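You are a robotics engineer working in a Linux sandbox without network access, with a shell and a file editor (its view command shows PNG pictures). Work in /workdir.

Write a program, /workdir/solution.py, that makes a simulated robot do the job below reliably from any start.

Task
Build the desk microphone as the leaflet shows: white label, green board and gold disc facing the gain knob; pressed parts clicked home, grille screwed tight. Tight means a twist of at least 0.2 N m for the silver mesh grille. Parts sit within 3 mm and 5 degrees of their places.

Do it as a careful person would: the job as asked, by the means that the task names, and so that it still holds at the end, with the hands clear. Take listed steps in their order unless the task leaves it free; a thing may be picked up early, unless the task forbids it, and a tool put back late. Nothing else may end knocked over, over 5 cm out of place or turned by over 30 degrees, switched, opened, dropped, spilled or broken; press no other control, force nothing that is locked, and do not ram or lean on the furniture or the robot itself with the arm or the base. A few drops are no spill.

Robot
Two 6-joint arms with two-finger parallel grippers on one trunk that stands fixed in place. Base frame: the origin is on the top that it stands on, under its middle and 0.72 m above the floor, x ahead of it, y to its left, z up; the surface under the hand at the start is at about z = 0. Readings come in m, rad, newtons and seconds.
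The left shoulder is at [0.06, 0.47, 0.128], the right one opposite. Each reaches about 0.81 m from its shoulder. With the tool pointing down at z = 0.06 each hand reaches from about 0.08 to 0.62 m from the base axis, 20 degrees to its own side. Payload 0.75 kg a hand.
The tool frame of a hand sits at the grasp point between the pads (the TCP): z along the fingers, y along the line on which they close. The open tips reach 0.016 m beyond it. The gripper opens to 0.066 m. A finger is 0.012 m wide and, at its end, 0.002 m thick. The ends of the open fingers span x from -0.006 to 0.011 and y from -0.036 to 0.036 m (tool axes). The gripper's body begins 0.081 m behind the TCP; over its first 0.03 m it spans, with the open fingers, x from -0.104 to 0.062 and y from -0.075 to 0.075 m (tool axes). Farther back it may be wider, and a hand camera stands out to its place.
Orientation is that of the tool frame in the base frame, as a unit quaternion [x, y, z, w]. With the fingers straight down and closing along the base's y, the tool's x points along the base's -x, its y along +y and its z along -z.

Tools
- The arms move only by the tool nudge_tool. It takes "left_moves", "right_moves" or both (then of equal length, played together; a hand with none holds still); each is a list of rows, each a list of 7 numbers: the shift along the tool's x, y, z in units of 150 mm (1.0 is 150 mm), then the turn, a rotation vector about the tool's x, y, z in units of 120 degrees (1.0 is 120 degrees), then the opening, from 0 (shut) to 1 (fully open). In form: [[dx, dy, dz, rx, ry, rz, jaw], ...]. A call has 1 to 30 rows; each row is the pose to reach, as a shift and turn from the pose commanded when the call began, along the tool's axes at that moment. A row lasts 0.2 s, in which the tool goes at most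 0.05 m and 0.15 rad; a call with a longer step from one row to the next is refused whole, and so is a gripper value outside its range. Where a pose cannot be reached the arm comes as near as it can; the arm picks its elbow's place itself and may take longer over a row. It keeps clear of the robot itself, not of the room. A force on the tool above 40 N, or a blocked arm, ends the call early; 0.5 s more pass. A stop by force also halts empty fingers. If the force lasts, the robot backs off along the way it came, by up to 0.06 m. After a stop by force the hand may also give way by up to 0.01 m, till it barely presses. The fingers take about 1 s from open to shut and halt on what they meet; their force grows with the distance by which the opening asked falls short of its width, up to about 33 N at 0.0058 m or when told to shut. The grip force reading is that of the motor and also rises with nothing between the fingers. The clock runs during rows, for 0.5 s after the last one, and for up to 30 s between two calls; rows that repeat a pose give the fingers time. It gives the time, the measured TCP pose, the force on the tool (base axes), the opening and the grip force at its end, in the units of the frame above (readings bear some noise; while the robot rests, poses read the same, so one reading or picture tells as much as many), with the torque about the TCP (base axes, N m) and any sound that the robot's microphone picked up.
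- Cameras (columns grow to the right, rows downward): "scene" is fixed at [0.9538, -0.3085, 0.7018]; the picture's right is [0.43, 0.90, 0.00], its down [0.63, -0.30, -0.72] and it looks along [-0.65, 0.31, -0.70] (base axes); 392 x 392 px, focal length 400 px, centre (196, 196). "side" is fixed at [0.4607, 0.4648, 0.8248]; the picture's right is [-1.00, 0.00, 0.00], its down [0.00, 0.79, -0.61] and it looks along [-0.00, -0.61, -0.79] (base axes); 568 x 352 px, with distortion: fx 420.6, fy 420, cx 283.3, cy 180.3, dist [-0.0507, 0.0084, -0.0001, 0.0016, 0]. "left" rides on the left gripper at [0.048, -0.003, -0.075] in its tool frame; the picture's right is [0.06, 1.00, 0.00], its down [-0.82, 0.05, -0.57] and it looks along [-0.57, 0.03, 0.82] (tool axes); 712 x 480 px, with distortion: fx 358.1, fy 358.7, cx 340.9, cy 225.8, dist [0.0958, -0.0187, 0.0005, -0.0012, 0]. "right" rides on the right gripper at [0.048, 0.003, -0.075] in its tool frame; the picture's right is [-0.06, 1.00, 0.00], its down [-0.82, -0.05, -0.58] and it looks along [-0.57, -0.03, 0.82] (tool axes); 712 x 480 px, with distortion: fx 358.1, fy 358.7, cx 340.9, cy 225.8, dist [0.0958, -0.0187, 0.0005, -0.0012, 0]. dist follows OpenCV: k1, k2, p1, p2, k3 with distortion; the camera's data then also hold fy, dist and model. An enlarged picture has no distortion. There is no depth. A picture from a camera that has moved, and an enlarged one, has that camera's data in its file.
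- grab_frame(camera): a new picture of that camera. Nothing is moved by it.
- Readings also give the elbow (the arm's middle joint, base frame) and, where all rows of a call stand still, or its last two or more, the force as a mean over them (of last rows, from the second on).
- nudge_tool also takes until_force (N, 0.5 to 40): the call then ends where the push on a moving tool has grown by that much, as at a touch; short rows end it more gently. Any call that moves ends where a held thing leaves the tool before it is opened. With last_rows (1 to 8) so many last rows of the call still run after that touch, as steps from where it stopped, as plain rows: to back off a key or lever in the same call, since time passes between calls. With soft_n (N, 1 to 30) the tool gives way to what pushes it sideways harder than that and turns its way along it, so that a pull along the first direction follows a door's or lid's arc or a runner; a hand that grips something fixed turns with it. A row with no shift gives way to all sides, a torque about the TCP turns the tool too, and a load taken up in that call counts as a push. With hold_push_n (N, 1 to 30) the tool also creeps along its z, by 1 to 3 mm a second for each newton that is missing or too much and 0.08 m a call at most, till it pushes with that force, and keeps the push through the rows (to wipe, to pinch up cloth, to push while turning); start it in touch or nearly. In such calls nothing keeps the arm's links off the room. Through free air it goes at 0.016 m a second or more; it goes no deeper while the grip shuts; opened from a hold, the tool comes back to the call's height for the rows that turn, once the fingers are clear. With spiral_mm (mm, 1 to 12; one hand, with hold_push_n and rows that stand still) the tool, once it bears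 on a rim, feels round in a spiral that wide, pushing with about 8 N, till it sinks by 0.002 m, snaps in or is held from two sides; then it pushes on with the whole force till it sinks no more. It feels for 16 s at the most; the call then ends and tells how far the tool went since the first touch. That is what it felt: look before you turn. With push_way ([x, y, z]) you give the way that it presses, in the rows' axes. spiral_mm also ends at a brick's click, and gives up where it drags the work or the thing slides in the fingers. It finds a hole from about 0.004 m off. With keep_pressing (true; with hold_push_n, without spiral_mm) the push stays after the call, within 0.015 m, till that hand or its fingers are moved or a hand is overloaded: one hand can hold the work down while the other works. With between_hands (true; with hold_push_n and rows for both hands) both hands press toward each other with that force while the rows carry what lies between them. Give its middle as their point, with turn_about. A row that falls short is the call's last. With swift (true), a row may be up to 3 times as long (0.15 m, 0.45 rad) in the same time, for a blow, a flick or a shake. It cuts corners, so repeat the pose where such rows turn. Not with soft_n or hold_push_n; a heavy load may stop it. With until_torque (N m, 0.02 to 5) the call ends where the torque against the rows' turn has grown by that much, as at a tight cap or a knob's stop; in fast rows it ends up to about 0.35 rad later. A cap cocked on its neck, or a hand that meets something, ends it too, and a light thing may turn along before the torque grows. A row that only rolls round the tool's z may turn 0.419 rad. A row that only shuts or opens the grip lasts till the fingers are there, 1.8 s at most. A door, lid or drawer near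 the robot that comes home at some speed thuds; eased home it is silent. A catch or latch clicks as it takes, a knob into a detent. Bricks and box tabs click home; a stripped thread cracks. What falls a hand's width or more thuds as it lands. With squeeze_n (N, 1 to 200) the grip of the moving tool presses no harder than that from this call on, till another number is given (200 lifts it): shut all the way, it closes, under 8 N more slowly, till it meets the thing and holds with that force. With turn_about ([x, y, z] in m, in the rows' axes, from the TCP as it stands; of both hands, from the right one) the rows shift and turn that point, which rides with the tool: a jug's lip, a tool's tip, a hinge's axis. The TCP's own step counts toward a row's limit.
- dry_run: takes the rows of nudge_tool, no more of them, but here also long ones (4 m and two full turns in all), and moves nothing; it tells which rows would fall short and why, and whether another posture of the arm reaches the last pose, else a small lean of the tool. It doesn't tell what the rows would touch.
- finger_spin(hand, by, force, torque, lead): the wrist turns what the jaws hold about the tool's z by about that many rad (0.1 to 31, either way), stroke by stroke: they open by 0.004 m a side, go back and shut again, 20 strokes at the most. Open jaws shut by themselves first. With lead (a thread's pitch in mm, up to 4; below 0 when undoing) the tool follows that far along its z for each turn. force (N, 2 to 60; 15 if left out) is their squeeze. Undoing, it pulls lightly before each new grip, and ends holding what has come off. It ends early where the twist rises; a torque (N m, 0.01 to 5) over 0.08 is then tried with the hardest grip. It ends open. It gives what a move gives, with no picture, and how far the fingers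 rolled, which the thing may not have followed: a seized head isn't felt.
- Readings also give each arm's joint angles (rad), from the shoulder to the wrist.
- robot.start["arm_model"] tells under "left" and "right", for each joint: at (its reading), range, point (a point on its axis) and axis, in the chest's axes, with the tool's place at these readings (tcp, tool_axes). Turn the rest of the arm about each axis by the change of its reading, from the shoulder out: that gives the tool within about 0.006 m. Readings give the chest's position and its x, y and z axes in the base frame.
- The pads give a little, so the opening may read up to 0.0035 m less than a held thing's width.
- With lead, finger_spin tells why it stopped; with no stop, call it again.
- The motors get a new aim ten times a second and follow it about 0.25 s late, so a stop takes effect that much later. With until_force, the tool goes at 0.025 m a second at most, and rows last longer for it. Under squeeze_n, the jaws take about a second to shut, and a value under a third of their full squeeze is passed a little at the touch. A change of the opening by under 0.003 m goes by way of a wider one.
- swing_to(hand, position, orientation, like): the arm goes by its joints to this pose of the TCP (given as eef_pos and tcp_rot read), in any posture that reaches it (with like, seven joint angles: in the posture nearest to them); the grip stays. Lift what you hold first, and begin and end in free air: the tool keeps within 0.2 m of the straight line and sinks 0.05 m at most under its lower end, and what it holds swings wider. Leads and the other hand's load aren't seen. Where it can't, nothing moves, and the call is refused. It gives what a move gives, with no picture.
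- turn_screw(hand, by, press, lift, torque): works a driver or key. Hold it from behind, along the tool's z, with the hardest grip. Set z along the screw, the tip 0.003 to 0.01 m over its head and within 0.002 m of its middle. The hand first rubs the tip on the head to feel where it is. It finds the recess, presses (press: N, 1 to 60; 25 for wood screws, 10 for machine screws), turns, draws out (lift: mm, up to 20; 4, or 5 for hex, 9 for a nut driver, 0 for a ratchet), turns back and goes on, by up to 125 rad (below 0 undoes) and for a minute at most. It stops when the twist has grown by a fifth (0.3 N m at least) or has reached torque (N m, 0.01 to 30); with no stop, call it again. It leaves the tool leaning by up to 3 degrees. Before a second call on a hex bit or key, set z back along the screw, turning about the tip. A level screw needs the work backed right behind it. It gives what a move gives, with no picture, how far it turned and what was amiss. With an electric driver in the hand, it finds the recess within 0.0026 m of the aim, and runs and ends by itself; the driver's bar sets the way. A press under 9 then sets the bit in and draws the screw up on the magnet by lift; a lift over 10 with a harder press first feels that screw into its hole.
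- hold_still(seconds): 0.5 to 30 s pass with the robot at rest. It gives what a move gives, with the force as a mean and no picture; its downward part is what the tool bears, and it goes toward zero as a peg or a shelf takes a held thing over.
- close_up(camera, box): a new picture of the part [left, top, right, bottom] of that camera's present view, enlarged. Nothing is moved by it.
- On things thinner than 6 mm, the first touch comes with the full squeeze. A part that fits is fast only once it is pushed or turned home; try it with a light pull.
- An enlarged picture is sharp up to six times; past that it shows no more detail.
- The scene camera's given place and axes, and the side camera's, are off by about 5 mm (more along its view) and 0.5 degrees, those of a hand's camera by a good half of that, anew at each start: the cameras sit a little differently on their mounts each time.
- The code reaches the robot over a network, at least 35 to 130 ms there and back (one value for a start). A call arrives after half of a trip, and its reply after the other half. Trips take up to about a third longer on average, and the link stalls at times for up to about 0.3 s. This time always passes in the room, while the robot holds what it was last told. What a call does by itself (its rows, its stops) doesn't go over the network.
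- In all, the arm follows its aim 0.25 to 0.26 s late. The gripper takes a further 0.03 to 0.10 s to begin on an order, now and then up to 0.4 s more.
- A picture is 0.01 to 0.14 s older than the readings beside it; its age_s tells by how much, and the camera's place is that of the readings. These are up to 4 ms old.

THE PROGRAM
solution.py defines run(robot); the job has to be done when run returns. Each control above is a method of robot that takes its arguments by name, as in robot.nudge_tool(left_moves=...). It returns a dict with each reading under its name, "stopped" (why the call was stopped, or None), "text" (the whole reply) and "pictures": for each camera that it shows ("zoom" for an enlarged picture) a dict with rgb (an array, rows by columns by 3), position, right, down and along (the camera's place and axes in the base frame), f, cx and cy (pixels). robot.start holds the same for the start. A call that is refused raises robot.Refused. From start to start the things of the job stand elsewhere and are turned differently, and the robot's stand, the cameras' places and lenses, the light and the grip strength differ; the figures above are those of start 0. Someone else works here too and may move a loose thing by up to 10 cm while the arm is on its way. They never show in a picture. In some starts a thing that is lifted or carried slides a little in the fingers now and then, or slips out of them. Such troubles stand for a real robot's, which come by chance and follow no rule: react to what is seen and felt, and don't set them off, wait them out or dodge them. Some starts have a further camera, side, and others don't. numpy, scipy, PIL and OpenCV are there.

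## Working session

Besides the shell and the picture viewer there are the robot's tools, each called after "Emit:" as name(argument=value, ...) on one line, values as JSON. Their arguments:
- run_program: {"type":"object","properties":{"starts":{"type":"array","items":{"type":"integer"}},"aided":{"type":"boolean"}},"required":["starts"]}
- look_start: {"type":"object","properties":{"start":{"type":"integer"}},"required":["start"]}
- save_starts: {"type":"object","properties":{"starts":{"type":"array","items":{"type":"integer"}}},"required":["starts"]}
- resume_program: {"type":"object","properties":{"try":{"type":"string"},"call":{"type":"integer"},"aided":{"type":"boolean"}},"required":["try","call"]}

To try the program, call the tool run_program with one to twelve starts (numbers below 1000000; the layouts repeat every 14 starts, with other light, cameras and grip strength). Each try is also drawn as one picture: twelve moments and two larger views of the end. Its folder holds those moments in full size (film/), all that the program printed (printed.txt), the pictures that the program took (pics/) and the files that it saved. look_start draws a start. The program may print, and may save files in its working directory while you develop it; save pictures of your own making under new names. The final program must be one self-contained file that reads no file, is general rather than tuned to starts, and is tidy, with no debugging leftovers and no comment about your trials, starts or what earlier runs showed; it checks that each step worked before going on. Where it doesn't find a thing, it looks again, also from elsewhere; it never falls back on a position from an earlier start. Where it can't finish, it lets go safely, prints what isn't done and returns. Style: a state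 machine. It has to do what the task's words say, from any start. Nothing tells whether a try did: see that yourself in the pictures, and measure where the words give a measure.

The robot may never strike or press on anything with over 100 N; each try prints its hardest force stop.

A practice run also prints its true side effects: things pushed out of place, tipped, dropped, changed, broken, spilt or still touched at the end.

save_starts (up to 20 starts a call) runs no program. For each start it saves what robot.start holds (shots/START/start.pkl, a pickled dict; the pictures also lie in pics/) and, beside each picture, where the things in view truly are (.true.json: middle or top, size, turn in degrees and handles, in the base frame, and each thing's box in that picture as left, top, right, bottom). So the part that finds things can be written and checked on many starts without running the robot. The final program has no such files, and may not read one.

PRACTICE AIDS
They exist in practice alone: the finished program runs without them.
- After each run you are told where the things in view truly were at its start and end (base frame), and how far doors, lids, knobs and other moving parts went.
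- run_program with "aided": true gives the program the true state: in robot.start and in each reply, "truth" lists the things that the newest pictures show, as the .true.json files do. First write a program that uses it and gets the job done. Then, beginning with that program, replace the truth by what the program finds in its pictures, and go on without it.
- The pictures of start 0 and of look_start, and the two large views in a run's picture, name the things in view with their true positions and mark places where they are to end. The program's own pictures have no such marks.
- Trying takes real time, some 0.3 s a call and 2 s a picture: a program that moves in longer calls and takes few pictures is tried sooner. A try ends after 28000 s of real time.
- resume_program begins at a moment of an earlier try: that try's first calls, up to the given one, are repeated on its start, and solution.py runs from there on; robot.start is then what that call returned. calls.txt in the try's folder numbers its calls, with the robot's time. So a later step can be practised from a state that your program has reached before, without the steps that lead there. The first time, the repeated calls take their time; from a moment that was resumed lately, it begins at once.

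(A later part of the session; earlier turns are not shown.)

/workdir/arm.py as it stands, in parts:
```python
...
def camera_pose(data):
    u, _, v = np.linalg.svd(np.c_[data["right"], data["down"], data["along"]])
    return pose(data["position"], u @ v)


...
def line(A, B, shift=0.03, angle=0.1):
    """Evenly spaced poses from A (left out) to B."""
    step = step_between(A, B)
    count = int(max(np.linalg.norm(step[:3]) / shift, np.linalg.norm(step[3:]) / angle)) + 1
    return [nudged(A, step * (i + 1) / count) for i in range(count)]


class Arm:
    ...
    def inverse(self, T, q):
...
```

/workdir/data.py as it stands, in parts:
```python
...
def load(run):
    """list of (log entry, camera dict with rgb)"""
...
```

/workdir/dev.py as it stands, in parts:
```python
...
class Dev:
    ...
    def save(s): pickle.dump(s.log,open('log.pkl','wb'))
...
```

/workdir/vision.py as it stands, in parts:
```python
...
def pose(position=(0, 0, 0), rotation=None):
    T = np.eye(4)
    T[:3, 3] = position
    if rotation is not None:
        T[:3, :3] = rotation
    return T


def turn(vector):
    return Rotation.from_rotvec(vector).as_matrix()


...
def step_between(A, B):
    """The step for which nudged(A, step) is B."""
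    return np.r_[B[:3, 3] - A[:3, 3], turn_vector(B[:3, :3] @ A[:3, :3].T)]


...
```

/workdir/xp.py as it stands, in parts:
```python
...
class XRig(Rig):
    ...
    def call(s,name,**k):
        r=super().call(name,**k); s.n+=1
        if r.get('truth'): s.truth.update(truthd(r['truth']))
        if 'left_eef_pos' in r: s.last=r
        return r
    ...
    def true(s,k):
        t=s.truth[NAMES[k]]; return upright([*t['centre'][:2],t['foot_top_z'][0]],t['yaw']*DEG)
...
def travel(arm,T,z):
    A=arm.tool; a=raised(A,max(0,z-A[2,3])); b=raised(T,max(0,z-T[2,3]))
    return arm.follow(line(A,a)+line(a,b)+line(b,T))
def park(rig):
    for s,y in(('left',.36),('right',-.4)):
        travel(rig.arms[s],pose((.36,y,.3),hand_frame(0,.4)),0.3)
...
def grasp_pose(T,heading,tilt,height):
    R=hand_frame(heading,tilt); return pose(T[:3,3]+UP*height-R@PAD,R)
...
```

```bash
cd /workdir && cat > t7.py <<'EOF'
import pickle,numpy as np,sys
from PIL import Image, ImageDraw
np.set_printoptions(linewidth=200,suppress=True,precision=2)
D=180/np.pi
im=Image.new('RGB',(1500,1000),'white'); d=ImageDraw.Draw(im)
for ri,(run,name) in enumerate([(r,n) for r in('010_start13','010_start0') for n in('low','near')]):
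    L=[l for l in pickle.load(open('runs/%s/L.pkl'%run,'rb')) if l['tag'].startswith(name)]
    q0=[l for l in L if 'zero' in l['tag']][0]['q']
    print(run,name,q0)
    for l in L:
        if 'stair' not in l['tag'] and ri in(0,3): print('%-12s %6.1f'%(l['tag'],l['t']),(l['aim']-q0)*D,(l['q']-q0)*D,l['F'],l['M'])
    S=[l for l in L if 'stair' in l['tag'] or 'zero' in l['tag']]
    for j in range(6):
        a=np.array([(l['aim'][j]-q0[j])*D for l in S]); q=np.array([(l['q'][j]-q0[j])*D for l in S]); m=abs(a).max()
        cx,cy=125+250*j,125+250*ri
        d.line([(cx-110,cy+110),(cx+110,cy-110)],fill='gray'); d.line([(cx-110,cy),(cx+110,cy)],fill='gray')
        P=[(cx+110*x/m,cy-110*y/m) for x,y in zip(a,q)]; d.line(P,fill='blue')
        for p in P: d.ellipse([p[0]-2,p[1]-2,p[0]+2,p[1]+2],fill='red')
        d.text((cx-120,cy-120),'%s %s j%d max %.2f'%(run,name,j,m),fill='black')
im.save('pics/m.png')
EOF
python3 t7.py
```

```text
010_start13 low [ 1.08  0.28  1.6   0.17  0.88 -0.44]
low arrive     12.2 [-0.3  -0.41  0.14  1.29 -0.63 -0.72] [ 0.14 -0.09  0.5   0.21 -0.33 -0.19] [-2.8 -4.2 -2.2] [ 0.3  -0.09 -0.03]
low hold       13.8 [-0.3  -0.41  0.14  1.29 -0.63 -0.72] [ 0.12 -0.09  0.44  0.22 -0.27 -0.2 ] [-3.5 -4.1 -3.1] [ 0.26 -0.09 -0.03]
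low hold       16.4 [-0.3  -0.41  0.14  1.29 -0.63 -0.72] [ 0.13 -0.08  0.34  0.2  -0.19 -0.17] [-3.2 -4.3 -2.4] [ 0.26 -0.05 -0.01]
low hold       21.0 [-0.3  -0.41  0.14  1.29 -0.63 -0.72] [ 0.1  -0.03  0.16  0.19 -0.06 -0.17] [-1.8 -2.7  0.4] [ 0.17 -0.04 -0.02]
low hold       29.6 [-0.3  -0.41  0.14  1.29 -0.63 -0.72] [ 0.1  -0.11  0.23  0.1  -0.28 -0.06] [ 0.3 -0.7 -0.4] [ 0.14 -0.02  0.  ]
low hold       45.2 [-0.3  -0.41  0.14  1.29 -0.63 -0.72] [ 0.03 -0.09  0.17  0.12 -0.23 -0.13] [ 0.  -0.5  0.6] [-0.01 -0.01  0.  ]
low hold       75.8 [-0.3  -0.41  0.14  1.29 -0.63 -0.72] [0. 0. 0. 0. 0. 0.] [-0.2 -1.   0.2] [0.03 0.01 0.05]
low zero       75.8 [0. 0. 0. 0. 0. 0.] [0. 0. 0. 0. 0. 0.] [-0.2 -1.   0.2] [0.03 0.01 0.05]
low step      109.7 [ 0.57 -1.92  1.38  0.36  0.63  0.48] [ 0.33 -1.13  1.58  0.27 -0.35  0.13] [ 5.   8.9 -1.8] [ 0.21 -0.25 -0.02]
low after     110.9 [ 0.57 -1.92  1.38  0.36  0.63  0.48] [ 0.29 -1.22  1.78  0.45 -0.47 -0.02] [ 4.8  9.2 -1.1] [ 0.2  -0.18 -0.04]
low after     112.0 [ 0.57 -1.92  1.38  0.36  0.63  0.48] [ 0.29 -1.25  1.81  0.44 -0.47 -0.01] [ 5.2  9.  -1.7] [ 0.16 -0.24 -0.01]
low after     113.1 [ 0.57 -1.92  1.38  0.36  0.63  0.48] [ 0.32 -1.31  1.89  0.44 -0.5   0.01] [ 4.3  8.8 -1.7] [ 0.14 -0.21  0.01]
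low after     114.7 [ 0.57 -1.92  1.38  0.36  0.63  0.48] [ 0.31 -1.32  1.83  0.47 -0.33  0.01] [ 4.1  8.3 -1.6] [ 0.15 -0.17  0.01]
low after     117.3 [ 0.57 -1.92  1.38  0.36  0.63  0.48] [ 0.32 -1.38  1.88  0.46 -0.32  0.02] [ 3.1  5.6 -1.7] [ 0.2  -0.13 -0.05]
low after     121.9 [ 0.57 -1.92  1.38  0.36  0.63  0.48] [ 0.34 -1.53  2.06  0.42 -0.45  0.05] [ 3.2  5.3 -0.9] [ 0.08 -0.16  0.  ]
low step      122.7 [0. 0. 0. 0. 0. 0.] [-0.06 -0.76  1.27  0.57 -0.57 -0.6 ] [-4.6 -6.9  0.3] [-0.25  0.11  0.08]
low after     123.8 [0. 0. 0. 0. 0. 0.] [-0.09 -0.68  1.15  0.58 -0.53 -0.62] [-3.9 -7.8  0.2] [-0.28  0.08  0.02]
low after     125.0 [0. 0. 0. 0. 0. 0.] [-0.11 -0.73  1.24  0.69 -0.71 -0.63] [-4.6 -6.9 -0.3] [-0.25  0.06  0.06]
low after     126.1 [0. 0. 0. 0. 0. 0.] [-0.08 -0.68  1.1   0.51 -0.61 -0.49] [-2.4 -6.1 -0.1] [-0.22  0.08  0.03]
low after     127.7 [0. 0. 0. 0. 0. 0.] [-0.11 -0.69  1.14  0.64 -0.77 -0.6 ] [-2.5 -5.  -0.3] [-0.19  0.07  0.03]
low after     130.3 [0. 0. 0. 0. 0. 0.] [-0.13 -0.65  1.03  0.64 -0.7  -0.62] [-2.3 -5.1  0.1] [-0.18  0.06  0.03]
low after     134.9 [0. 0. 0. 0. 0. 0.] [-0.12 -0.6   0.97  0.59 -0.8  -0.58] [-1.9 -3.4  0.4] [-0.12 -0.02  0.  ]
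low step      135.7 [-0.57  1.92 -1.38 -0.36 -0.63 -0.48] [-0.35  1.32 -0.58 -0.12 -0.94 -0.42] [-4.6 -7.2  0.4] [-0.22  0.23  0.1 ]
low after     136.8 [-0.57  1.92 -1.38 -0.36 -0.63 -0.48] [-0.3   1.37 -0.63 -0.33 -1.02 -0.27] [-4.6 -7.3  0.5] [-0.25  0.14  0.06]
low after     138.0 [-0.57  1.92 -1.38 -0.36 -0.63 -0.48] [-0.31  1.36 -0.64 -0.33 -1.   -0.28] [-3.6 -5.8  0.5] [-0.26  0.07  0.07]
low after     139.1 [-0.57  1.92 -1.38 -0.36 -0.63 -0.48] [-0.33  1.39 -0.7  -0.32 -0.97 -0.3 ] [-3.6 -5.8  0.6] [-0.19  0.11  0.05]
low after     140.7 [-0.57  1.92 -1.38 -0.36 -0.63 -0.48] [-0.41  1.44 -0.7  -0.19 -1.16 -0.38] [-2.9 -3.6  1. ] [-0.28  0.09  0.02]
low after     143.3 [-0.57  1.92 -1.38 -0.36 -0.63 -0.48] [-0.42  1.48 -0.79 -0.19 -1.11 -0.38] [-1.3 -3.5  0.6] [-0.25  0.05  0.06]
low after     147.9 [-0.57  1.92 -1.38 -0.36 -0.63 -0.48] [-0.44  1.53 -0.89 -0.18 -1.06 -0.4 ] [-1.5 -2.5  0.9] [-0.16  0.02  0.01]
low step      148.7 [0. 0. 0. 0. 0. 0.] [-0.3   0.92  0.01  0.14 -0.74 -0.33] [ 5.3 10.2 -1.7] [ 0.16 -0.18  0.03]
low after     149.8 [0. 0. 0. 0. 0. 0.] [-0.22  0.86  0.05 -0.05 -0.71 -0.15] [ 5.1  9.4 -1.6] [ 0.17 -0.19  0.02]
low after     150.9 [0. 0. 0. 0. 0. 0.] [-0.22  0.81  0.09 -0.05 -0.69 -0.15] [ 4.3  9.  -0.9] [ 0.16 -0.2   0.04]
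low after     152.1 [0. 0. 0. 0. 0. 0.] [-0.29  0.8   0.08  0.16 -0.58 -0.32] [ 4.8  8.6 -2. ] [ 0.15 -0.2  -0.03]
low after     153.7 [0. 0. 0. 0. 0. 0.] [-0.27  0.76  0.12  0.15 -0.59 -0.29] [ 5.3  7.8 -1.4] [ 0.14 -0.18  0.02]
low after     156.3 [0. 0. 0. 0. 0. 0.] [-0.23  0.71  0.18  0.14 -0.6  -0.25] [ 4.2  5.7 -1.8] [ 0.14 -0.17 -0.03]
low after     160.9 [0. 0. 0. 0. 0. 0.] [-0.21  0.6   0.23  0.12 -0.56 -0.21] [ 3.   6.2 -1.1] [ 0.08 -0.12  0.02]
010_start13 near [ 0.74 -0.3   2.02  0.    1.12  0.04]
010_start0 low [ 0.86  0.26  1.64  0.18  0.85 -0.45]
010_start0 near [ 0.75 -0.31  2.01 -0.01  1.13  0.05]
near arrive   164.4 [ 0.3   0.65 -0.48 -0.53  0.22  0.22] [-0.02  0.06  0.31 -0.04  0.16  0.04] [-1.8 -2.8 -2.4] [-0.05  0.1   0.03]
near hold     166.0 [ 0.3   0.65 -0.48 -0.53  0.22  0.22] [-0.11  0.06  0.25  0.11  0.16 -0.1 ] [-1.1 -0.7 -2.3] [-0.11  0.16  0.  ]
near hold     168.6 [ 0.3   0.65 -0.48 -0.53  0.22  0.22] [-0.09  0.18  0.09  0.1   0.21 -0.08] [-1.3 -0.4 -1.3] [-0.06  0.05  0.01]
near hold     173.2 [ 0.3   0.65 -0.48 -0.53  0.22  0.22] [-0.07  0.16  0.04  0.05  0.16 -0.09] [-1.2 -0.8 -0.4] [-0.03  0.07  0.01]
near hold     181.8 [ 0.3   0.65 -0.48 -0.53  0.22  0.22] [-0.04  0.1  -0.03 -0.01  0.18 -0.03] [-1.1 -0.5 -0.9] [-0.04  0.03 -0.01]
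near hold     197.4 [ 0.3   0.65 -0.48 -0.53  0.22  0.22] [-0.08  0.06 -0.03  0.08  0.08 -0.1 ] [ 0.1 -0.2  0.4] [-0.01  0.02  0.01]
near hold     228.0 [ 0.3   0.65 -0.48 -0.53  0.22  0.22] [0. 0. 0. 0. 0. 0.] [ 0.3 -0.5 -0.3] [-0.04  0.02 -0.02]
near zero     228.0 [0. 0. 0. 0. 0. 0.] [0. 0. 0. 0. 0. 0.] [ 0.3 -0.5 -0.3] [-0.04  0.02 -0.02]
near step     261.7 [ 0.57 -1.92  1.38  0.36  0.63  0.48] [ 0.54 -1.12  0.41  0.04  0.88  0.52] [5.8 4.9 2.3] [ 0.1  -0.16  0.03]
near after    262.8 [ 0.57 -1.92  1.38  0.36  0.63  0.48] [ 0.54 -1.16  0.5   0.04  0.83  0.52] [6.4 5.2 1.9] [ 0.09 -0.21  0.07]
near after    263.9 [ 0.57 -1.92  1.38  0.36  0.63  0.48] [ 0.52 -1.14  0.48  0.09  0.93  0.48] [5.7 4.2 1.9] [ 0.07 -0.18  0.02]
near after    265.0 [ 0.57 -1.92  1.38  0.36  0.63  0.48] [ 0.55 -1.16  0.54  0.08  0.89  0.52] [6.2 5.  1.6] [ 0.06 -0.15  0.07]
near after    266.6 [ 0.57 -1.92  1.38  0.36  0.63  0.48] [ 0.56 -1.2   0.61  0.08  0.86  0.53] [4.5 4.1 0.9] [ 0.06 -0.13  0.06]
near after    269.3 [ 0.57 -1.92  1.38  0.36  0.63  0.48] [ 0.57 -1.26  0.7   0.08  0.83  0.55] [3.5 2.7 1.5] [ 0.04 -0.16  0.02]
near after    273.9 [ 0.57 -1.92  1.38  0.36  0.63  0.48] [ 0.58 -1.26  0.7   0.12  0.94  0.54] [3.2 2.6 0.3] [ 0.02 -0.09  0.01]
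near step     274.7 [0. 0. 0. 0. 0. 0.] [-0.11  0.11  0.    0.18  0.46 -0.27] [-5.  -4.3 -3.5] [-0.16  0.1  -0.04]
near after    275.8 [ 0.  0.  0. -0.  0.  0.] [-0.2   0.1  -0.04  0.28  0.36 -0.39] [-5.4 -3.  -2.6] [-0.17  0.09 -0.01]
near after    276.9 [0. 0. 0. 0. 0. 0.] [-0.17  0.09 -0.14  0.27  0.48 -0.35] [-3.5 -3.1 -3. ] [-0.16  0.07 -0.01]
near after    278.0 [0. 0. 0. 0. 0. 0.] [-0.15  0.12 -0.21  0.26  0.51 -0.34] [-4.3 -3.  -2.1] [-0.13  0.05 -0.01]
near after    279.6 [0. 0. 0. 0. 0. 0.] [-0.15  0.1  -0.23  0.21  0.45 -0.32] [-4.1 -2.9 -2.2] [-0.09  0.06 -0.03]
near after    282.2 [0. 0. 0. 0. 0. 0.] [-0.16  0.16 -0.35  0.22  0.5  -0.33] [-3.7 -3.1 -1.7] [-0.12  0.03 -0.02]
near after    286.8 [0. 0. 0. 0. 0. 0.] [-0.12  0.18 -0.42  0.14  0.44 -0.17] [-2.4 -1.1 -1.8] [-0.05  0.01 -0.01]
near step     287.6 [-0.57  1.92 -1.38 -0.36 -0.63 -0.48] [-0.69  1.64 -0.92  0.06 -0.53 -0.82] [-4.6 -4.8 -2.8] [-0.04  0.22 -0.02]
near after    288.7 [-0.57  1.92 -1.38 -0.36 -0.63 -0.48] [-0.7   1.84 -1.1   0.06 -0.55 -0.82] [-4.2 -4.  -2.5] [-0.07  0.21 -0.03]
near after    289.8 [-0.57  1.92 -1.38 -0.36 -0.63 -0.48] [-0.68  1.81 -1.11  0.01 -0.61 -0.79] [-5.4 -3.2 -4.2] [-0.04  0.17 -0.06]
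near after    290.9 [-0.57  1.92 -1.38 -0.36 -0.63 -0.48] [-0.69  1.85 -1.18  0.01 -0.58 -0.8 ] [-5.  -3.3 -2.2] [-0.03  0.17 -0.01]
near after    292.5 [-0.57  1.92 -1.38 -0.36 -0.63 -0.48] [-0.72  1.79 -1.16  0.09 -0.69 -0.85] [-5.3 -3.4 -2.2] [ 0.    0.18 -0.05]
near after    295.1 [-0.57  1.92 -1.38 -0.36 -0.63 -0.48] [-0.7   2.1  -1.43 -0.05 -0.44 -0.79] [-5.1 -4.1 -3.5] [ 0.18 -0.1   0.  ]
near after    299.7 [-0.57  1.92 -1.38 -0.36 -0.63 -0.48] [-0.75  2.16 -1.59 -0.08 -0.44 -0.83] [-2.8 -3.8 -2.8] [ 0.15 -0.05  0.  ]
near step     300.5 [0. 0. 0. 0. 0. 0.] [-0.41  0.84 -0.92 -0.09  0.17 -0.39] [5.7 5.  1.8] [ 0.07 -0.26  0.01]
near after    301.6 [0. 0. 0. 0. 0. 0.] [-0.39  0.79 -0.82 -0.1   0.11 -0.36] [5.7 4.8 1.1] [ 0.07 -0.16  0.02]
near after    302.7 [0. 0. 0. 0. 0. 0.] [-0.37  0.75 -0.77 -0.11  0.1  -0.34] [6.1 4.8 1.1] [ 0.05 -0.2   0.03]
near after    303.8 [0. 0. 0. 0. 0. 0.] [-0.42  0.78 -0.79 -0.04  0.2  -0.41] [5.2 4.7 1.6] [ 0.02 -0.18  0.06]
near after    305.4 [0. 0. 0. 0. 0. 0.] [-0.45  0.81 -0.82  0.03  0.31 -0.57] [5.1 4.2 1.5] [ 0.04 -0.15  0.04]
near after    308.0 [0. 0. 0. 0. 0. 0.] [-0.51  0.73 -0.7   0.17  0.23 -0.66] [4.7 3.4 0.6] [ 0.08 -0.14  0.05]
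near after    312.6 [0. 0. 0. 0. 0. 0.] [-0.4   0.75 -0.69  0.06  0.35 -0.53] [ 3.6  2.4 -0.4] [ 0.  -0.1  0. ]
```

View /workdir/pics/m.png

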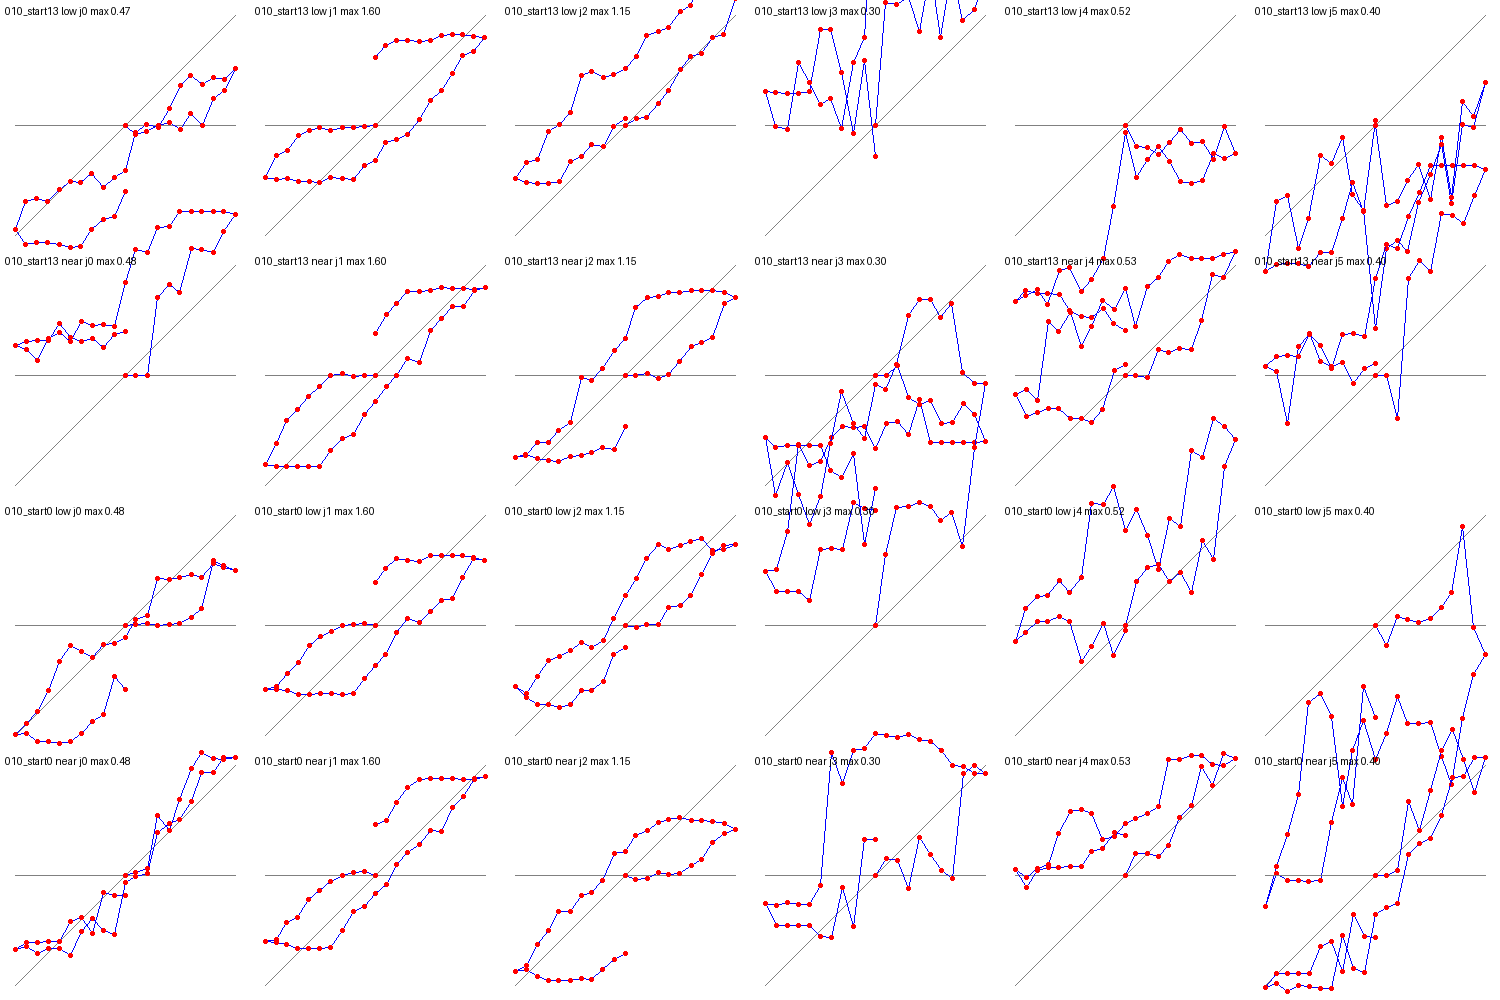

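```bash
cd /workdir && cat > t7.py <<'EOF'
import pickle,numpy as np,sys
from PIL import Image, ImageDraw
np.set_printoptions(linewidth=200,suppress=True,precision=2)
D=180/np.pi
im=Image.new('RGB',(1500,1000),'white'); d=ImageDraw.Draw(im)
for ri,(run,name) in enumerate([(r,n) for r in('010_start13','010_start0') for n in('low','near')]):
    L=[l for l in pickle.load(open('runs/%s/L.pkl'%run,'rb')) if l['tag'].startswith(name)]
    z=[l for l in L if 'zero' in l['tag']][0]; q0=z['q']; r0=z['qr']
    print(run,name,q0,(r0-q0)*D)
    for l in L:
        if ri in(0,): print('%-12s %6.1f'%(l['tag'],l['t']),(l['aim']-q0)*D,(l['qr']-r0)*D,(l['qr']-l['q'])*D)
    S=[l for l in L if 'stair' in l['tag'] or 'zero' in l['tag']]
    for j in range(6):
        a=np.array([(l['aim'][j]-q0[j])*D for l in S]); q=np.array([(l['qr'][j]-r0[j])*D for l in S]); m=abs(a).max()
        cx,cy=125+250*j,125+250*ri
        d.line([(cx-110,cy+110),(cx+110,cy-110)],fill='gray'); d.line([(cx-110,cy),(cx+110,cy)],fill='gray')
        P=[(cx+110*x/m,cy-110*y/m) for x,y in zip(a,q)]; d.line(P,fill='blue')
        for p in P: d.ellipse([p[0]-2,p[1]-2,p[0]+2,p[1]+2],fill='red')
        d.text((cx-120,cy-120),'%s %s j%d max %.2f'%(run,name,j,m),fill='black')
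im.save('pics/m.png')
EOF
python3 t7.py
```

```text
010_start13 low [ 1.08  0.28  1.6   0.17  0.88 -0.44] [-0.06  0.02  0.09  0.15 -0.11 -0.16]
low arrive     12.2 [-0.3  -0.41  0.14  1.29 -0.63 -0.72] [ 0.17 -0.11  0.52  0.11 -0.29 -0.11] [-0.03 -0.01  0.11  0.05 -0.06 -0.09]
low hold       13.8 [-0.3  -0.41  0.14  1.29 -0.63 -0.72] [ 0.17 -0.11  0.4   0.11 -0.17  0.  ] [-0.01 -0.01  0.05  0.05 -0.01  0.04]
low hold       16.4 [-0.3  -0.41  0.14  1.29 -0.63 -0.72] [ 0.17 -0.11  0.29  0.11 -0.17  0.  ] [-0.02 -0.01  0.03  0.07 -0.09  0.  ]
low hold       21.0 [-0.3  -0.41  0.14  1.29 -0.63 -0.72] [ 0.17 -0.11  0.17  0.11 -0.06  0.  ] [ 0.01 -0.07  0.1   0.07 -0.11  0.01]
low hold       29.6 [-0.3  -0.41  0.14  1.29 -0.63 -0.72] [ 0.11 -0.11  0.11  0.   -0.06  0.  ] [-0.05  0.01 -0.02  0.05  0.12 -0.1 ]
low hold       45.2 [-0.3  -0.41  0.14  1.29 -0.63 -0.72] [ 0.11 -0.11  0.    0.    0.    0.  ] [ 0.02 -0.01 -0.08  0.02  0.12 -0.03]
low hold       75.8 [-0.3  -0.41  0.14  1.29 -0.63 -0.72] [0. 0. 0. 0. 0. 0.] [-0.06  0.02  0.09  0.15 -0.11 -0.16]
low zero       75.8 [0. 0. 0. 0. 0. 0.] [0. 0. 0. 0. 0. 0.] [-0.06  0.02  0.09  0.15 -0.11 -0.16]
low stair      76.7 [ 0.05 -0.16  0.12  0.03  0.05  0.04] [ 0.    0.    0.    0.23  0.   -0.11] [-0.02  0.04  0.02  0.04 -0.    0.02]
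low stair      77.5 [ 0.09 -0.32  0.23  0.06  0.1   0.08] [ 0.    0.    0.    0.23  0.   -0.11] [-0.03  0.05  0.01  0.05  0.    0.  ]
low stair      78.3 [ 0.14 -0.48  0.35  0.09  0.16  0.12] [ 0.    0.    0.11  0.23  0.   -0.11] [-0.06  0.05 -0.02  0.03  0.03 -0.07]
low stair      79.1 [ 0.19 -0.64  0.46  0.12  0.21  0.16] [ 0.11 -0.11  0.29  0.23  0.   -0.11] [ 0.05 -0.01  0.02  0.12 -0.02 -0.13]
low stair      79.9 [ 0.24 -0.8   0.58  0.15  0.26  0.2 ] [ 0.11 -0.11  0.57  0.23  0.    0.  ] [ 0.07 -0.06  0.08 -0.05 -0.09  0.11]
low stair      80.8 [ 0.28 -0.96  0.69  0.18  0.31  0.24] [ 0.11 -0.11  0.69  0.23  0.    0.  ] [ 0.01 -0.02  0.06  0.14 -0.02 -0.12]
low stair      81.6 [ 0.33 -1.12  0.81  0.21  0.37  0.28] [ 0.11 -0.23  0.69  0.23  0.    0.  ] [ 0.06 -0.06  0.02 -0.05 -0.03  0.1 ]
low stair      82.4 [ 0.38 -1.28  0.92  0.24  0.42  0.32] [ 0.17 -0.4   0.8   0.23  0.    0.11] [-0.   -0.02 -0.02  0.09  0.06 -0.13]
low stair      83.2 [ 0.43 -1.44  1.03  0.27  0.47  0.36] [ 0.17 -0.52  0.92  0.23  0.    0.23] [-0.04 -0.06  0.06  0.06 -0.1   0.03]
low stair      84.1 [ 0.47 -1.6   1.15  0.3   0.52  0.4 ] [ 0.29 -0.74  1.2   0.34  0.    0.23] [-0.02  0.03 -0.04  0.08  0.03 -0.09]
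low stair      84.9 [ 0.43 -1.44  1.03  0.27  0.47  0.36] [ 0.29 -0.8   1.38  0.4  -0.06  0.23] [ 0.03  0.   -0.   -0.08 -0.01  0.08]
low stair      85.7 [ 0.38 -1.28  0.92  0.24  0.42  0.32] [ 0.29 -0.8   1.38  0.52 -0.06  0.11] [ 0.02 -0.01  0.03  0.04 -0.03 -0.05]
low stair      86.6 [ 0.33 -1.12  0.81  0.21  0.37  0.28] [ 0.29 -0.8   1.38  0.52 -0.17  0.  ] [ 0.05  0.04 -0.03 -0.11 -0.02  0.12]
low stair      87.5 [ 0.28 -0.96  0.69  0.18  0.31  0.24] [ 0.29 -0.8   1.2   0.52 -0.17  0.  ] [ 0.02  0.04  0.04  0.03  0.   -0.09]
low stair      88.3 [ 0.24 -0.8   0.58  0.15  0.26  0.2 ] [ 0.17 -0.8   1.09  0.52 -0.17 -0.11] [-0.06  0.06 -0.    0.05 -0.01 -0.1 ]
low stair      89.1 [ 0.19 -0.64  0.46  0.12  0.21  0.16] [ 0.17 -0.8   0.97  0.52 -0.17 -0.11] [ 0.04 -0.02  0.04  0.02 -0.1   0.01]
low stair      89.9 [ 0.14 -0.48  0.35  0.09  0.16  0.12] [ 0.11 -0.8   0.97  0.52 -0.17 -0.29] [ 0.07 -0.01  0.09 -0.04 -0.18  0.01]
low stair      90.7 [ 0.09 -0.32  0.23  0.06  0.1   0.08] [ 0.11 -0.8   0.92  0.52 -0.17 -0.29] [ 0.05  0.01  0.07  0.01 -0.11 -0.03]
low stair      91.6 [ 0.05 -0.16  0.12  0.03  0.05  0.04] [ 0.   -0.63  0.69  0.52 -0.17 -0.4 ] [-0.03 -0.03  0.06  0.04 -0.03 -0.11]
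low stair      92.4 [0. 0. 0. 0. 0. 0.] [-0.11 -0.52  0.57  0.63 -0.17 -0.57] [ 0.02  0.02  0.07  0.03 -0.24  0.  ]
low stair      93.2 [-0.05  0.16 -0.12 -0.03 -0.05 -0.04] [-0.23 -0.34  0.52  0.11 -0.29 -0.17] [-0.06 -0.07  0.08  0.02 -0.   -0.03]
low stair      94.0 [-0.09  0.32 -0.23 -0.06 -0.1  -0.08] [-0.23 -0.23  0.52 -0.06 -0.57  0.  ] [-0.02  0.    0.1  -0.08 -0.04  0.09]
low stair      94.8 [-0.14  0.48 -0.35 -0.09 -0.16 -0.12] [-0.23 -0.11  0.4  -0.06 -0.57  0.  ] [-0.08  0.04 -0.07  0.1   0.06 -0.12]
low stair      95.7 [-0.19  0.64 -0.46 -0.12 -0.21 -0.16] [-0.23  0.06  0.29 -0.06 -0.57  0.  ] [-0.04 -0.01 -0.14  0.02  0.11 -0.02]
low stair      96.5 [-0.24  0.8  -0.58 -0.15 -0.26 -0.2 ] [-0.23  0.34  0.11 -0.06 -0.57  0.  ] [-0.04  0.01  0.08  0.03  0.   -0.05]
low stair      97.3 [-0.28  0.96 -0.69 -0.18 -0.31 -0.24] [-0.23  0.46  0.   -0.06 -0.8  -0.11] [-0.01 -0.03  0.08 -0.03 -0.22  0.06]
low stair      98.1 [-0.33  1.12 -0.81 -0.21 -0.37 -0.28] [-0.23  0.74 -0.23 -0.06 -0.8  -0.11] [ 0.04  0.   -0.07 -0.08 -0.05  0.17]
low stair      99.0 [-0.38  1.28 -0.92 -0.24 -0.42 -0.32] [-0.29  0.97 -0.4  -0.06 -0.8  -0.17] [-0.03 -0.02  0.04  0.1  -0.12 -0.08]
low stair      99.8 [-0.43  1.44 -1.03 -0.27 -0.47 -0.36] [-0.29  0.97 -0.4  -0.06 -0.8  -0.17] [-0.02 -0.08  0.09  0.09 -0.1  -0.06]
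low stair     100.6 [-0.47  1.6  -1.15 -0.3  -0.52 -0.4 ] [-0.4   1.15 -0.63  0.   -0.8  -0.4 ] [-0.01 -0.12  0.02  0.06 -0.07 -0.03]
low stair     101.4 [-0.43  1.44 -1.03 -0.27 -0.47 -0.36] [-0.52  1.15 -0.63  0.   -0.8  -0.52] [-0.06 -0.13  0.06  0.06 -0.12 -0.17]
low stair     102.2 [-0.38  1.28 -0.92 -0.24 -0.42 -0.32] [-0.52  1.15 -0.63  0.   -0.8  -0.52] [-0.07 -0.15  0.07  0.06 -0.11 -0.18]
low stair     103.1 [-0.33  1.12 -0.81 -0.21 -0.37 -0.28] [-0.52  1.15 -0.63  0.   -0.8  -0.52] [-0.07 -0.15  0.07  0.06 -0.11 -0.18]
low stair     103.9 [-0.28  0.96 -0.69 -0.18 -0.31 -0.24] [-0.52  1.15 -0.63  0.   -0.8  -0.4 ] [-0.06 -0.13  0.05  0.06 -0.1  -0.05]
low stair     104.7 [-0.24  0.8  -0.58 -0.15 -0.26 -0.2 ] [-0.4   1.15 -0.4   0.   -0.8  -0.17] [ 0.07 -0.07  0.07 -0.11 -0.02  0.13]
low stair     105.5 [-0.19  0.64 -0.46 -0.12 -0.21 -0.16] [-0.4   1.15 -0.4   0.   -0.8  -0.17] [ 0.06 -0.05  0.02 -0.11  0.01  0.13]
low stair     106.4 [-0.14  0.48 -0.35 -0.09 -0.16 -0.12] [-0.4   1.15 -0.23  0.   -0.8  -0.17] [-0.01 -0.06  0.07  0.    0.01  0.  ]
low stair     107.2 [-0.09  0.32 -0.23 -0.06 -0.1  -0.08] [-0.4   1.15 -0.23  0.   -0.8  -0.11] [-0.05 -0.06  0.09  0.17 -0.03 -0.07]
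low stair     108.1 [-0.05  0.16 -0.12 -0.03 -0.05 -0.04] [-0.29  1.15 -0.11 -0.06 -0.8   0.  ] [ 0.05  0.   -0.01 -0.09  0.04  0.15]
low stair     108.9 [0. 0. 0. 0. 0. 0.] [-0.29  0.97 -0.11 -0.06 -0.8   0.  ] [-0.06  0.   -0.1   0.17  0.07 -0.18]
low step      109.7 [ 0.57 -1.92  1.38  0.36  0.63  0.48] [ 0.4  -1.2   1.6   0.23 -0.4   0.23] [ 0.02 -0.06  0.11  0.1  -0.16 -0.06]
low after     110.9 [ 0.57 -1.92  1.38  0.36  0.63  0.48] [ 0.4  -1.2   1.72  0.23 -0.4   0.23] [ 0.05  0.04  0.03 -0.07 -0.03  0.08]
low after     112.0 [ 0.57 -1.92  1.38  0.36  0.63  0.48] [ 0.4  -1.2   1.72  0.34 -0.4   0.23] [ 0.05  0.07  0.    0.05 -0.04  0.07]
low after     113.1 [ 0.57 -1.92  1.38  0.36  0.63  0.48] [ 0.4  -1.32  1.78  0.34 -0.29  0.23] [ 0.03  0.01 -0.02  0.05  0.11  0.05]
low after     114.7 [ 0.57 -1.92  1.38  0.36  0.63  0.48] [ 0.4  -1.32  1.78  0.34 -0.29  0.23] [ 0.03  0.01  0.03  0.02 -0.06  0.06]
low after     117.3 [ 0.57 -1.92  1.38  0.36  0.63  0.48] [ 0.4  -1.43  1.78  0.34 -0.29  0.23] [ 0.02 -0.04 -0.02  0.03 -0.07  0.04]
low after     121.9 [ 0.57 -1.92  1.38  0.36  0.63  0.48] [ 0.4  -1.55  1.89  0.34 -0.29  0.23] [ 0.    0.   -0.08  0.07  0.05  0.01]
low step      122.7 [0. 0. 0. 0. 0. 0.] [ 0.   -0.8   1.32  0.4  -0.46 -0.52] [ 0.   -0.02  0.14 -0.02  0.   -0.08]
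low after     123.8 [0. 0. 0. 0. 0. 0.] [ 0.   -0.74  1.2   0.4  -0.57 -0.52] [ 0.03 -0.05  0.14 -0.03 -0.15 -0.06]
low after     125.0 [0. 0. 0. 0. 0. 0.] [ 0.   -0.74  1.09  0.52 -0.57 -0.52] [ 0.05  0.   -0.06 -0.02  0.04 -0.05]
low after     126.1 [0. 0. 0. 0. 0. 0.] [ 0.   -0.74  1.09  0.52 -0.57 -0.52] [ 0.02 -0.05  0.08  0.15 -0.07 -0.19]
low after     127.7 [0. 0. 0. 0. 0. 0.] [ 0.   -0.74  1.09  0.52 -0.57 -0.52] [ 0.05 -0.04  0.04  0.03  0.09 -0.08]
low after     130.3 [0. 0. 0. 0. 0. 0.] [ 0.   -0.74  0.97  0.52 -0.57 -0.52] [ 0.07 -0.08  0.03  0.03  0.02 -0.06]
low after     134.9 [0. 0. 0. 0. 0. 0.] [-0.11 -0.63  0.92  0.52 -0.69 -0.52] [-0.06 -0.01  0.04  0.07  0.   -0.1 ]
low step      135.7 [-0.57  1.92 -1.38 -0.36 -0.63 -0.48] [-0.23  1.26 -0.63 -0.4  -0.86 -0.17] [ 0.07 -0.04  0.04 -0.13 -0.03  0.09]
low after     136.8 [-0.57  1.92 -1.38 -0.36 -0.63 -0.48] [-0.29  1.38 -0.69 -0.4  -0.86 -0.17] [-0.05  0.02  0.04  0.08  0.05 -0.07]
low after     138.0 [-0.57  1.92 -1.38 -0.36 -0.63 -0.48] [-0.29  1.38 -0.69 -0.4  -0.86 -0.17] [-0.03  0.03  0.04  0.07  0.04 -0.05]
low after     139.1 [-0.57  1.92 -1.38 -0.36 -0.63 -0.48] [-0.29  1.38 -0.8  -0.4  -0.97 -0.17] [-0.01  0.   -0.02  0.07 -0.11 -0.04]
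low after     140.7 [-0.57  1.92 -1.38 -0.36 -0.63 -0.48] [-0.29  1.38 -0.8  -0.4  -0.97 -0.17] [ 0.06 -0.05 -0.01 -0.07  0.08  0.04]
low after     143.3 [-0.57  1.92 -1.38 -0.36 -0.63 -0.48] [-0.29  1.38 -0.8  -0.4  -0.97 -0.17] [ 0.08 -0.09  0.08 -0.07  0.03  0.05]
low after     147.9 [-0.57  1.92 -1.38 -0.36 -0.63 -0.48] [-0.4   1.49 -0.92 -0.29 -1.09 -0.17] [-0.02 -0.03  0.06  0.04 -0.13  0.06]
low step      148.7 [0. 0. 0. 0. 0. 0.] [-0.23  0.86 -0.11 -0.17 -0.69  0.  ] [ 0.01 -0.04 -0.03 -0.16 -0.06  0.17]
low after     149.8 [0. 0. 0. 0. 0. 0.] [-0.23  0.74  0.   -0.17 -0.57  0.  ] [-0.07 -0.1   0.04  0.02  0.03 -0.01]
low after     150.9 [0. 0. 0. 0. 0. 0.] [-0.23  0.74  0.   -0.06 -0.57  0.  ] [-0.07 -0.05 -0.    0.14  0.01 -0.01]
low after     152.1 [0. 0. 0. 0. 0. 0.] [-0.23  0.74  0.11 -0.06 -0.57  0.  ] [-0.   -0.04  0.13 -0.07 -0.1   0.15]
low after     153.7 [0. 0. 0. 0. 0. 0.] [-0.11  0.69  0.11 -0.06 -0.57  0.  ] [ 0.1  -0.06  0.09 -0.06 -0.09  0.13]
low after     156.3 [0. 0. 0. 0. 0. 0.] [-0.11  0.69  0.11 -0.06 -0.57  0.  ] [ 0.06 -0.    0.03 -0.05 -0.08  0.08]
low after     160.9 [0. 0. 0. 0. 0. 0.] [-0.11  0.57  0.17 -0.06 -0.46  0.  ] [ 0.04 -0.02  0.03 -0.03 -0.01  0.05]
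010_start13 near [ 0.74 -0.3   2.02  0.    1.12  0.04] [ 0.02 -0.07  0.06  0.06  0.11 -0.02]
010_start0 low [ 0.86  0.26  1.64  0.18  0.85 -0.45] [-0.03  0.05  0.03  0.01 -0.01 -0.  ]
010_start0 near [ 0.75 -0.31  2.01 -0.01  1.13  0.05] [-0.07  0.11 -0.13  0.02  0.13 -0.03]
```

View /workdir/pics/m.png

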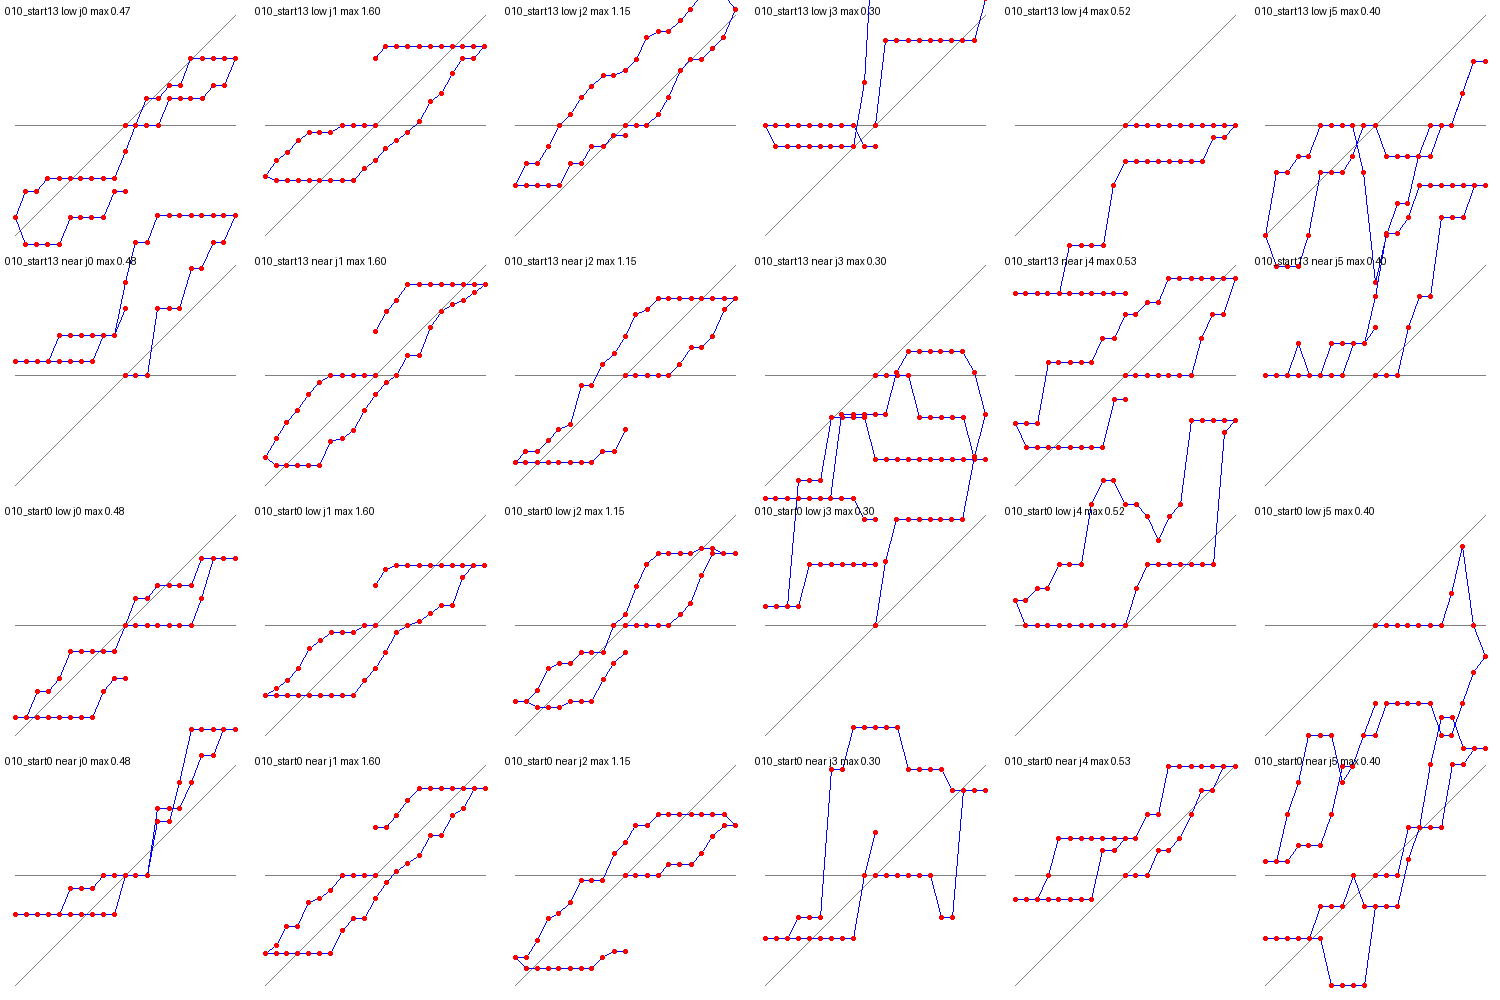

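```bash
cd /workdir && cat > solution.py <<'EOF'
import sys; sys.path.insert(0,'/workdir')
from xp import *
def run(robot):
    rig=XRig(robot); park(rig); arm=rig.arms['right']; L=[]
    S=rig.true('stand'); rad=np.arctan2(*(S[:3,3]-arm.shoulder)[1::-1])
    C=[np.eye(4)]
    def rows(*R):
        r=rig.call('nudge_tool',right_moves=[[*(np.array(x[:3])*MM/.15),*(np.array(x[3:])/120.),1.0] for x in R]); x=np.array(R[-1],float)
        C[0]=C[0]@pose(x[:3]*MM,turn(x[3:]*DEG))
    def cam():
        return camera_pose(rig.call('close_up',camera='right',box=[300,200,418,280])['pictures']['zoom'])@inverse(arm.read_mount)
    def note(tag):
        T=cam(); d=step_between(np.eye(4),inverse(T0@C[0])@T); q=arm.inverse(T,arm.q); qa=arm.inverse(T0@C[0],arm.q)
        print('%-10s %6.1f'%(tag,rig.last['time_s']),(d/U).round(2),((q-qa)/DEG).round(2),arm.force)
    travel(arm,grasp_pose(S,rad+.3,25*DEG,0.11),0.25)
    def rest(n=2):
        for i in range(n): rig.call('hold_still',seconds=30)
    rest(); T0=cam()
    for i in range(3): note('again')
    for i in range(6): rows([0]*6); note('zero')
    rest(); note('rest')
    for v in ([0,0,1,0,0,0],[0,0,0,.1,0,0],[0,0,10,0,0,0],[0,0,0,0,2,0]):
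        for i in range(4):
            rows(v); note('+%s'%np.argmax(v)); rows(-np.array(v)); note('-')
        rest(); note('rest')
EOF
```

```text
(no output)
```

Emit:
run_program(starts=[13], aided=true)

```text
start 13: the program ran to its end; ended at 417 s after 100 calls; force stops 0; side effects: none; picture: runs/011_start13/film.png
truly, at the start (base frame, m): microphone desk stand middle [0.274, -0.014, 0.037], turned 48.0 degrees; blue body tube middle [0.174, -0.241, 0.032], turned 48.0 degrees; gold trim ring middle [0.427, 0.035, 0.012], turned 48.0 degrees; red foam windscreen middle [0.492, 0.105, 0.036], turned 48.0 degrees; orange gain knob middle [0.245, -0.164, 0.014], turned 48.0 degrees; black shock mount middle [0.165, -0.104, 0.023], turned 48.0 degrees; microphone chassis middle [0.101, -0.174, 0.056], turned 48.0 degrees; gold microphone capsule middle [0.354, 0.103, 0.027], turned 48.0 degrees; silver mesh grille middle [0.418, 0.173, 0.036], turned 48.0 degrees; leaflet middle [0.154, 0.234, 0.133], turned 47.0 degrees; microphone kit board middle [0.303, -0.041, 0.004], turned 48.0 degrees; folded purple t-shirt middle [0.502, 0.461, 0.031], turned 46.0 degrees; folded purple t-shirt middle [0.503, 0.453, 0.01], turned 44.0 degrees
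truly, at the end (base frame, m): microphone desk stand middle [0.274, -0.014, 0.037], turned 48.0 degrees; blue body tube middle [0.174, -0.241, 0.032], turned 48.0 degrees; gold trim ring middle [0.427, 0.035, 0.012], turned 48.0 degrees; red foam windscreen middle [0.492, 0.105, 0.036], turned 48.0 degrees; orange gain knob middle [0.245, -0.164, 0.014], turned 48.0 degrees; black shock mount middle [0.165, -0.104, 0.023], turned 48.0 degrees; microphone chassis middle [0.101, -0.174, 0.056], turned 48.0 degrees; gold microphone capsule middle [0.354, 0.103, 0.027], turned 48.0 degrees; silver mesh grille middle [0.418, 0.173, 0.036], turned 48.0 degrees; microphone kit board middle [0.303, -0.041, 0.004], turned 48.0 degrees; leaflet middle [0.154, 0.234, 0.133], turned 47.0 degrees; folded purple t-shirt middle [0.502, 0.461, 0.031], turned 46.0 degrees; folded purple t-shirt middle [0.503, 0.453, 0.01], turned 44.0 degrees; teal t-shirt middle [0.341, 0.633, 0.028], its own corners (two of the hem, then the upper outer ends) [[0.296, 0.744, 0.002], [0.303, 0.589, 0.001], [0.302, 0.618, 0.017], [0.371, 0.717, 0.001]], the middle of its top edge [0.374, 0.568, 0.006], 21% lying open
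0.98 -0.06 -0.    0.16] [-0.09  0.1   0.08  0.15 -0.13 -0.04] [-0.4  0.3 -0.5]
-           215.6 [ 0.51 -0.48  0.98  0.04  0.    0.16] [-0.05  0.08  0.11  0.01 -0.19  0.09] [0.9 1.6 1.4]
+3          216.6 [ 0.52 -0.48  0.99 -0.07  0.    0.17] [-0.09  0.1   0.07  0.15 -0.12 -0.04] [0.  1.7 0.7]
-           217.5 [ 0.65 -0.5   1.04  0.04  0.01  0.17] [-0.06  0.07  0.14  0.01 -0.2   0.08] [0.5 2.2 0.3]
rest        278.9 [ 0.66 -0.48  1.04  0.03  0.01  0.16] [-0.05  0.07  0.14  0.01 -0.2   0.07] [ 0.5 -0.4 -0.3]
+2          279.9 [ 0.89 -1.62 -2.39  0.14 -0.01  0.28] [-0.22 -0.35  0.16 -0.08  0.16  0.16] [-2.7 -4.7  1. ]
-           280.8 [ 2.76 -0.59  7.45 -0.16  0.55  0.27] [-0.05  0.89  0.11  0.06 -0.41  0.05] [ 2.5  4.3 -2.3]
+2          281.7 [ 1.04 -1.57 -1.65  0.13  0.03  0.28] [-0.21 -0.26  0.16 -0.09  0.1   0.16] [-2.  -4.7  1.2]
-           282.7 [ 2.67 -0.8   8.4  -0.11  0.49  0.27] [-0.04  0.99  0.13  0.04 -0.61  0.07] [ 1.8  4.6 -2.3]
+2          283.6 [ 0.48 -2.06 -1.24  0.18 -0.1   0.28] [-0.24 -0.17  0.1  -0.05 -0.05  0.11] [-1.7 -3.7  1.9]
-           284.6 [ 3.09 -0.53  8.51 -0.17  0.63  0.27] [-0.03  1.01  0.12  0.04 -0.47  0.07] [ 1.6  5.6 -2.7]
+2          285.5 [ 0.74 -1.87 -1.53  0.15 -0.06  0.28] [-0.23 -0.23  0.15 -0.05  0.    0.11] [-0.7 -2.1  1.6]
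-           286.5 [ 2.83 -0.47  8.35 -0.2   0.67  0.27] [-0.02  1.05  0.01  0.03 -0.35  0.09] [ 1.6  2.4 -3.7]
rest        347.8 [ 0.72 -1.25  2.72 -0.03  0.12  0.22] [-0.13  0.38 -0.05  0.08 -0.18  0.01] [0.4 0.1 0.7]
+4          348.8 [ 1.16 -0.9  -0.67  0.23  0.04  0.16] [-0.07 -0.21  0.27 -0.25 -0.1   0.24] [-4.8 -7.9 -2.6]
-           349.7 [ 1.18  1.45  5.08 -0.15  0.64  0.03] [ 0.25  0.71 -0.21 -0.22  0.11  0.34] [3.8 6.2 0.6]
+4          350.9 [ 1.4  -0.22 -0.39 -0.05  0.16 -0.11] [-0.09 -0.14  0.19  0.02  0.12 -0.21] [-4.1 -7.8 -1.6]
-           351.8 [ 0.68  0.96  4.72 -0.47  0.68 -0.03] [ 0.07  0.85 -0.53  0.19  0.49 -0.14] [3.9 7.6 2.1]
+4          352.8 [ 3.28 -1.01  1.81 -0.03  0.11  0.34] [-0.24 -0.11  0.72  0.16 -0.45 -0.05] [-2.8 -6.6 -3.2]
-           353.7 [ 2.35  0.13  5.96 -0.14  0.77 -0.19] [ 0.08  0.81 -0.14 -0.21  0.08 -0.07] [5.1 8.9 0.2]
+4          354.7 [ 2.84 -1.43  1.5   0.08  0.07  0.22] [-0.23 -0.11  0.63  0.04 -0.45 -0.08] [-3.2 -6.6 -1.8]
-           355.6 [ 1.14 -0.23  4.94 -0.24  0.59  0.12] [-0.01  0.8  -0.36  0.02  0.2   0.04] [ 4.   8.2 -0.1]
rest        417.0 [ 1.62 -1.01  2.08 -0.1   0.19  0.25] [-0.18  0.21  0.14  0.16 -0.11 -0.07] [ 1.   0.3 -0.1]
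```

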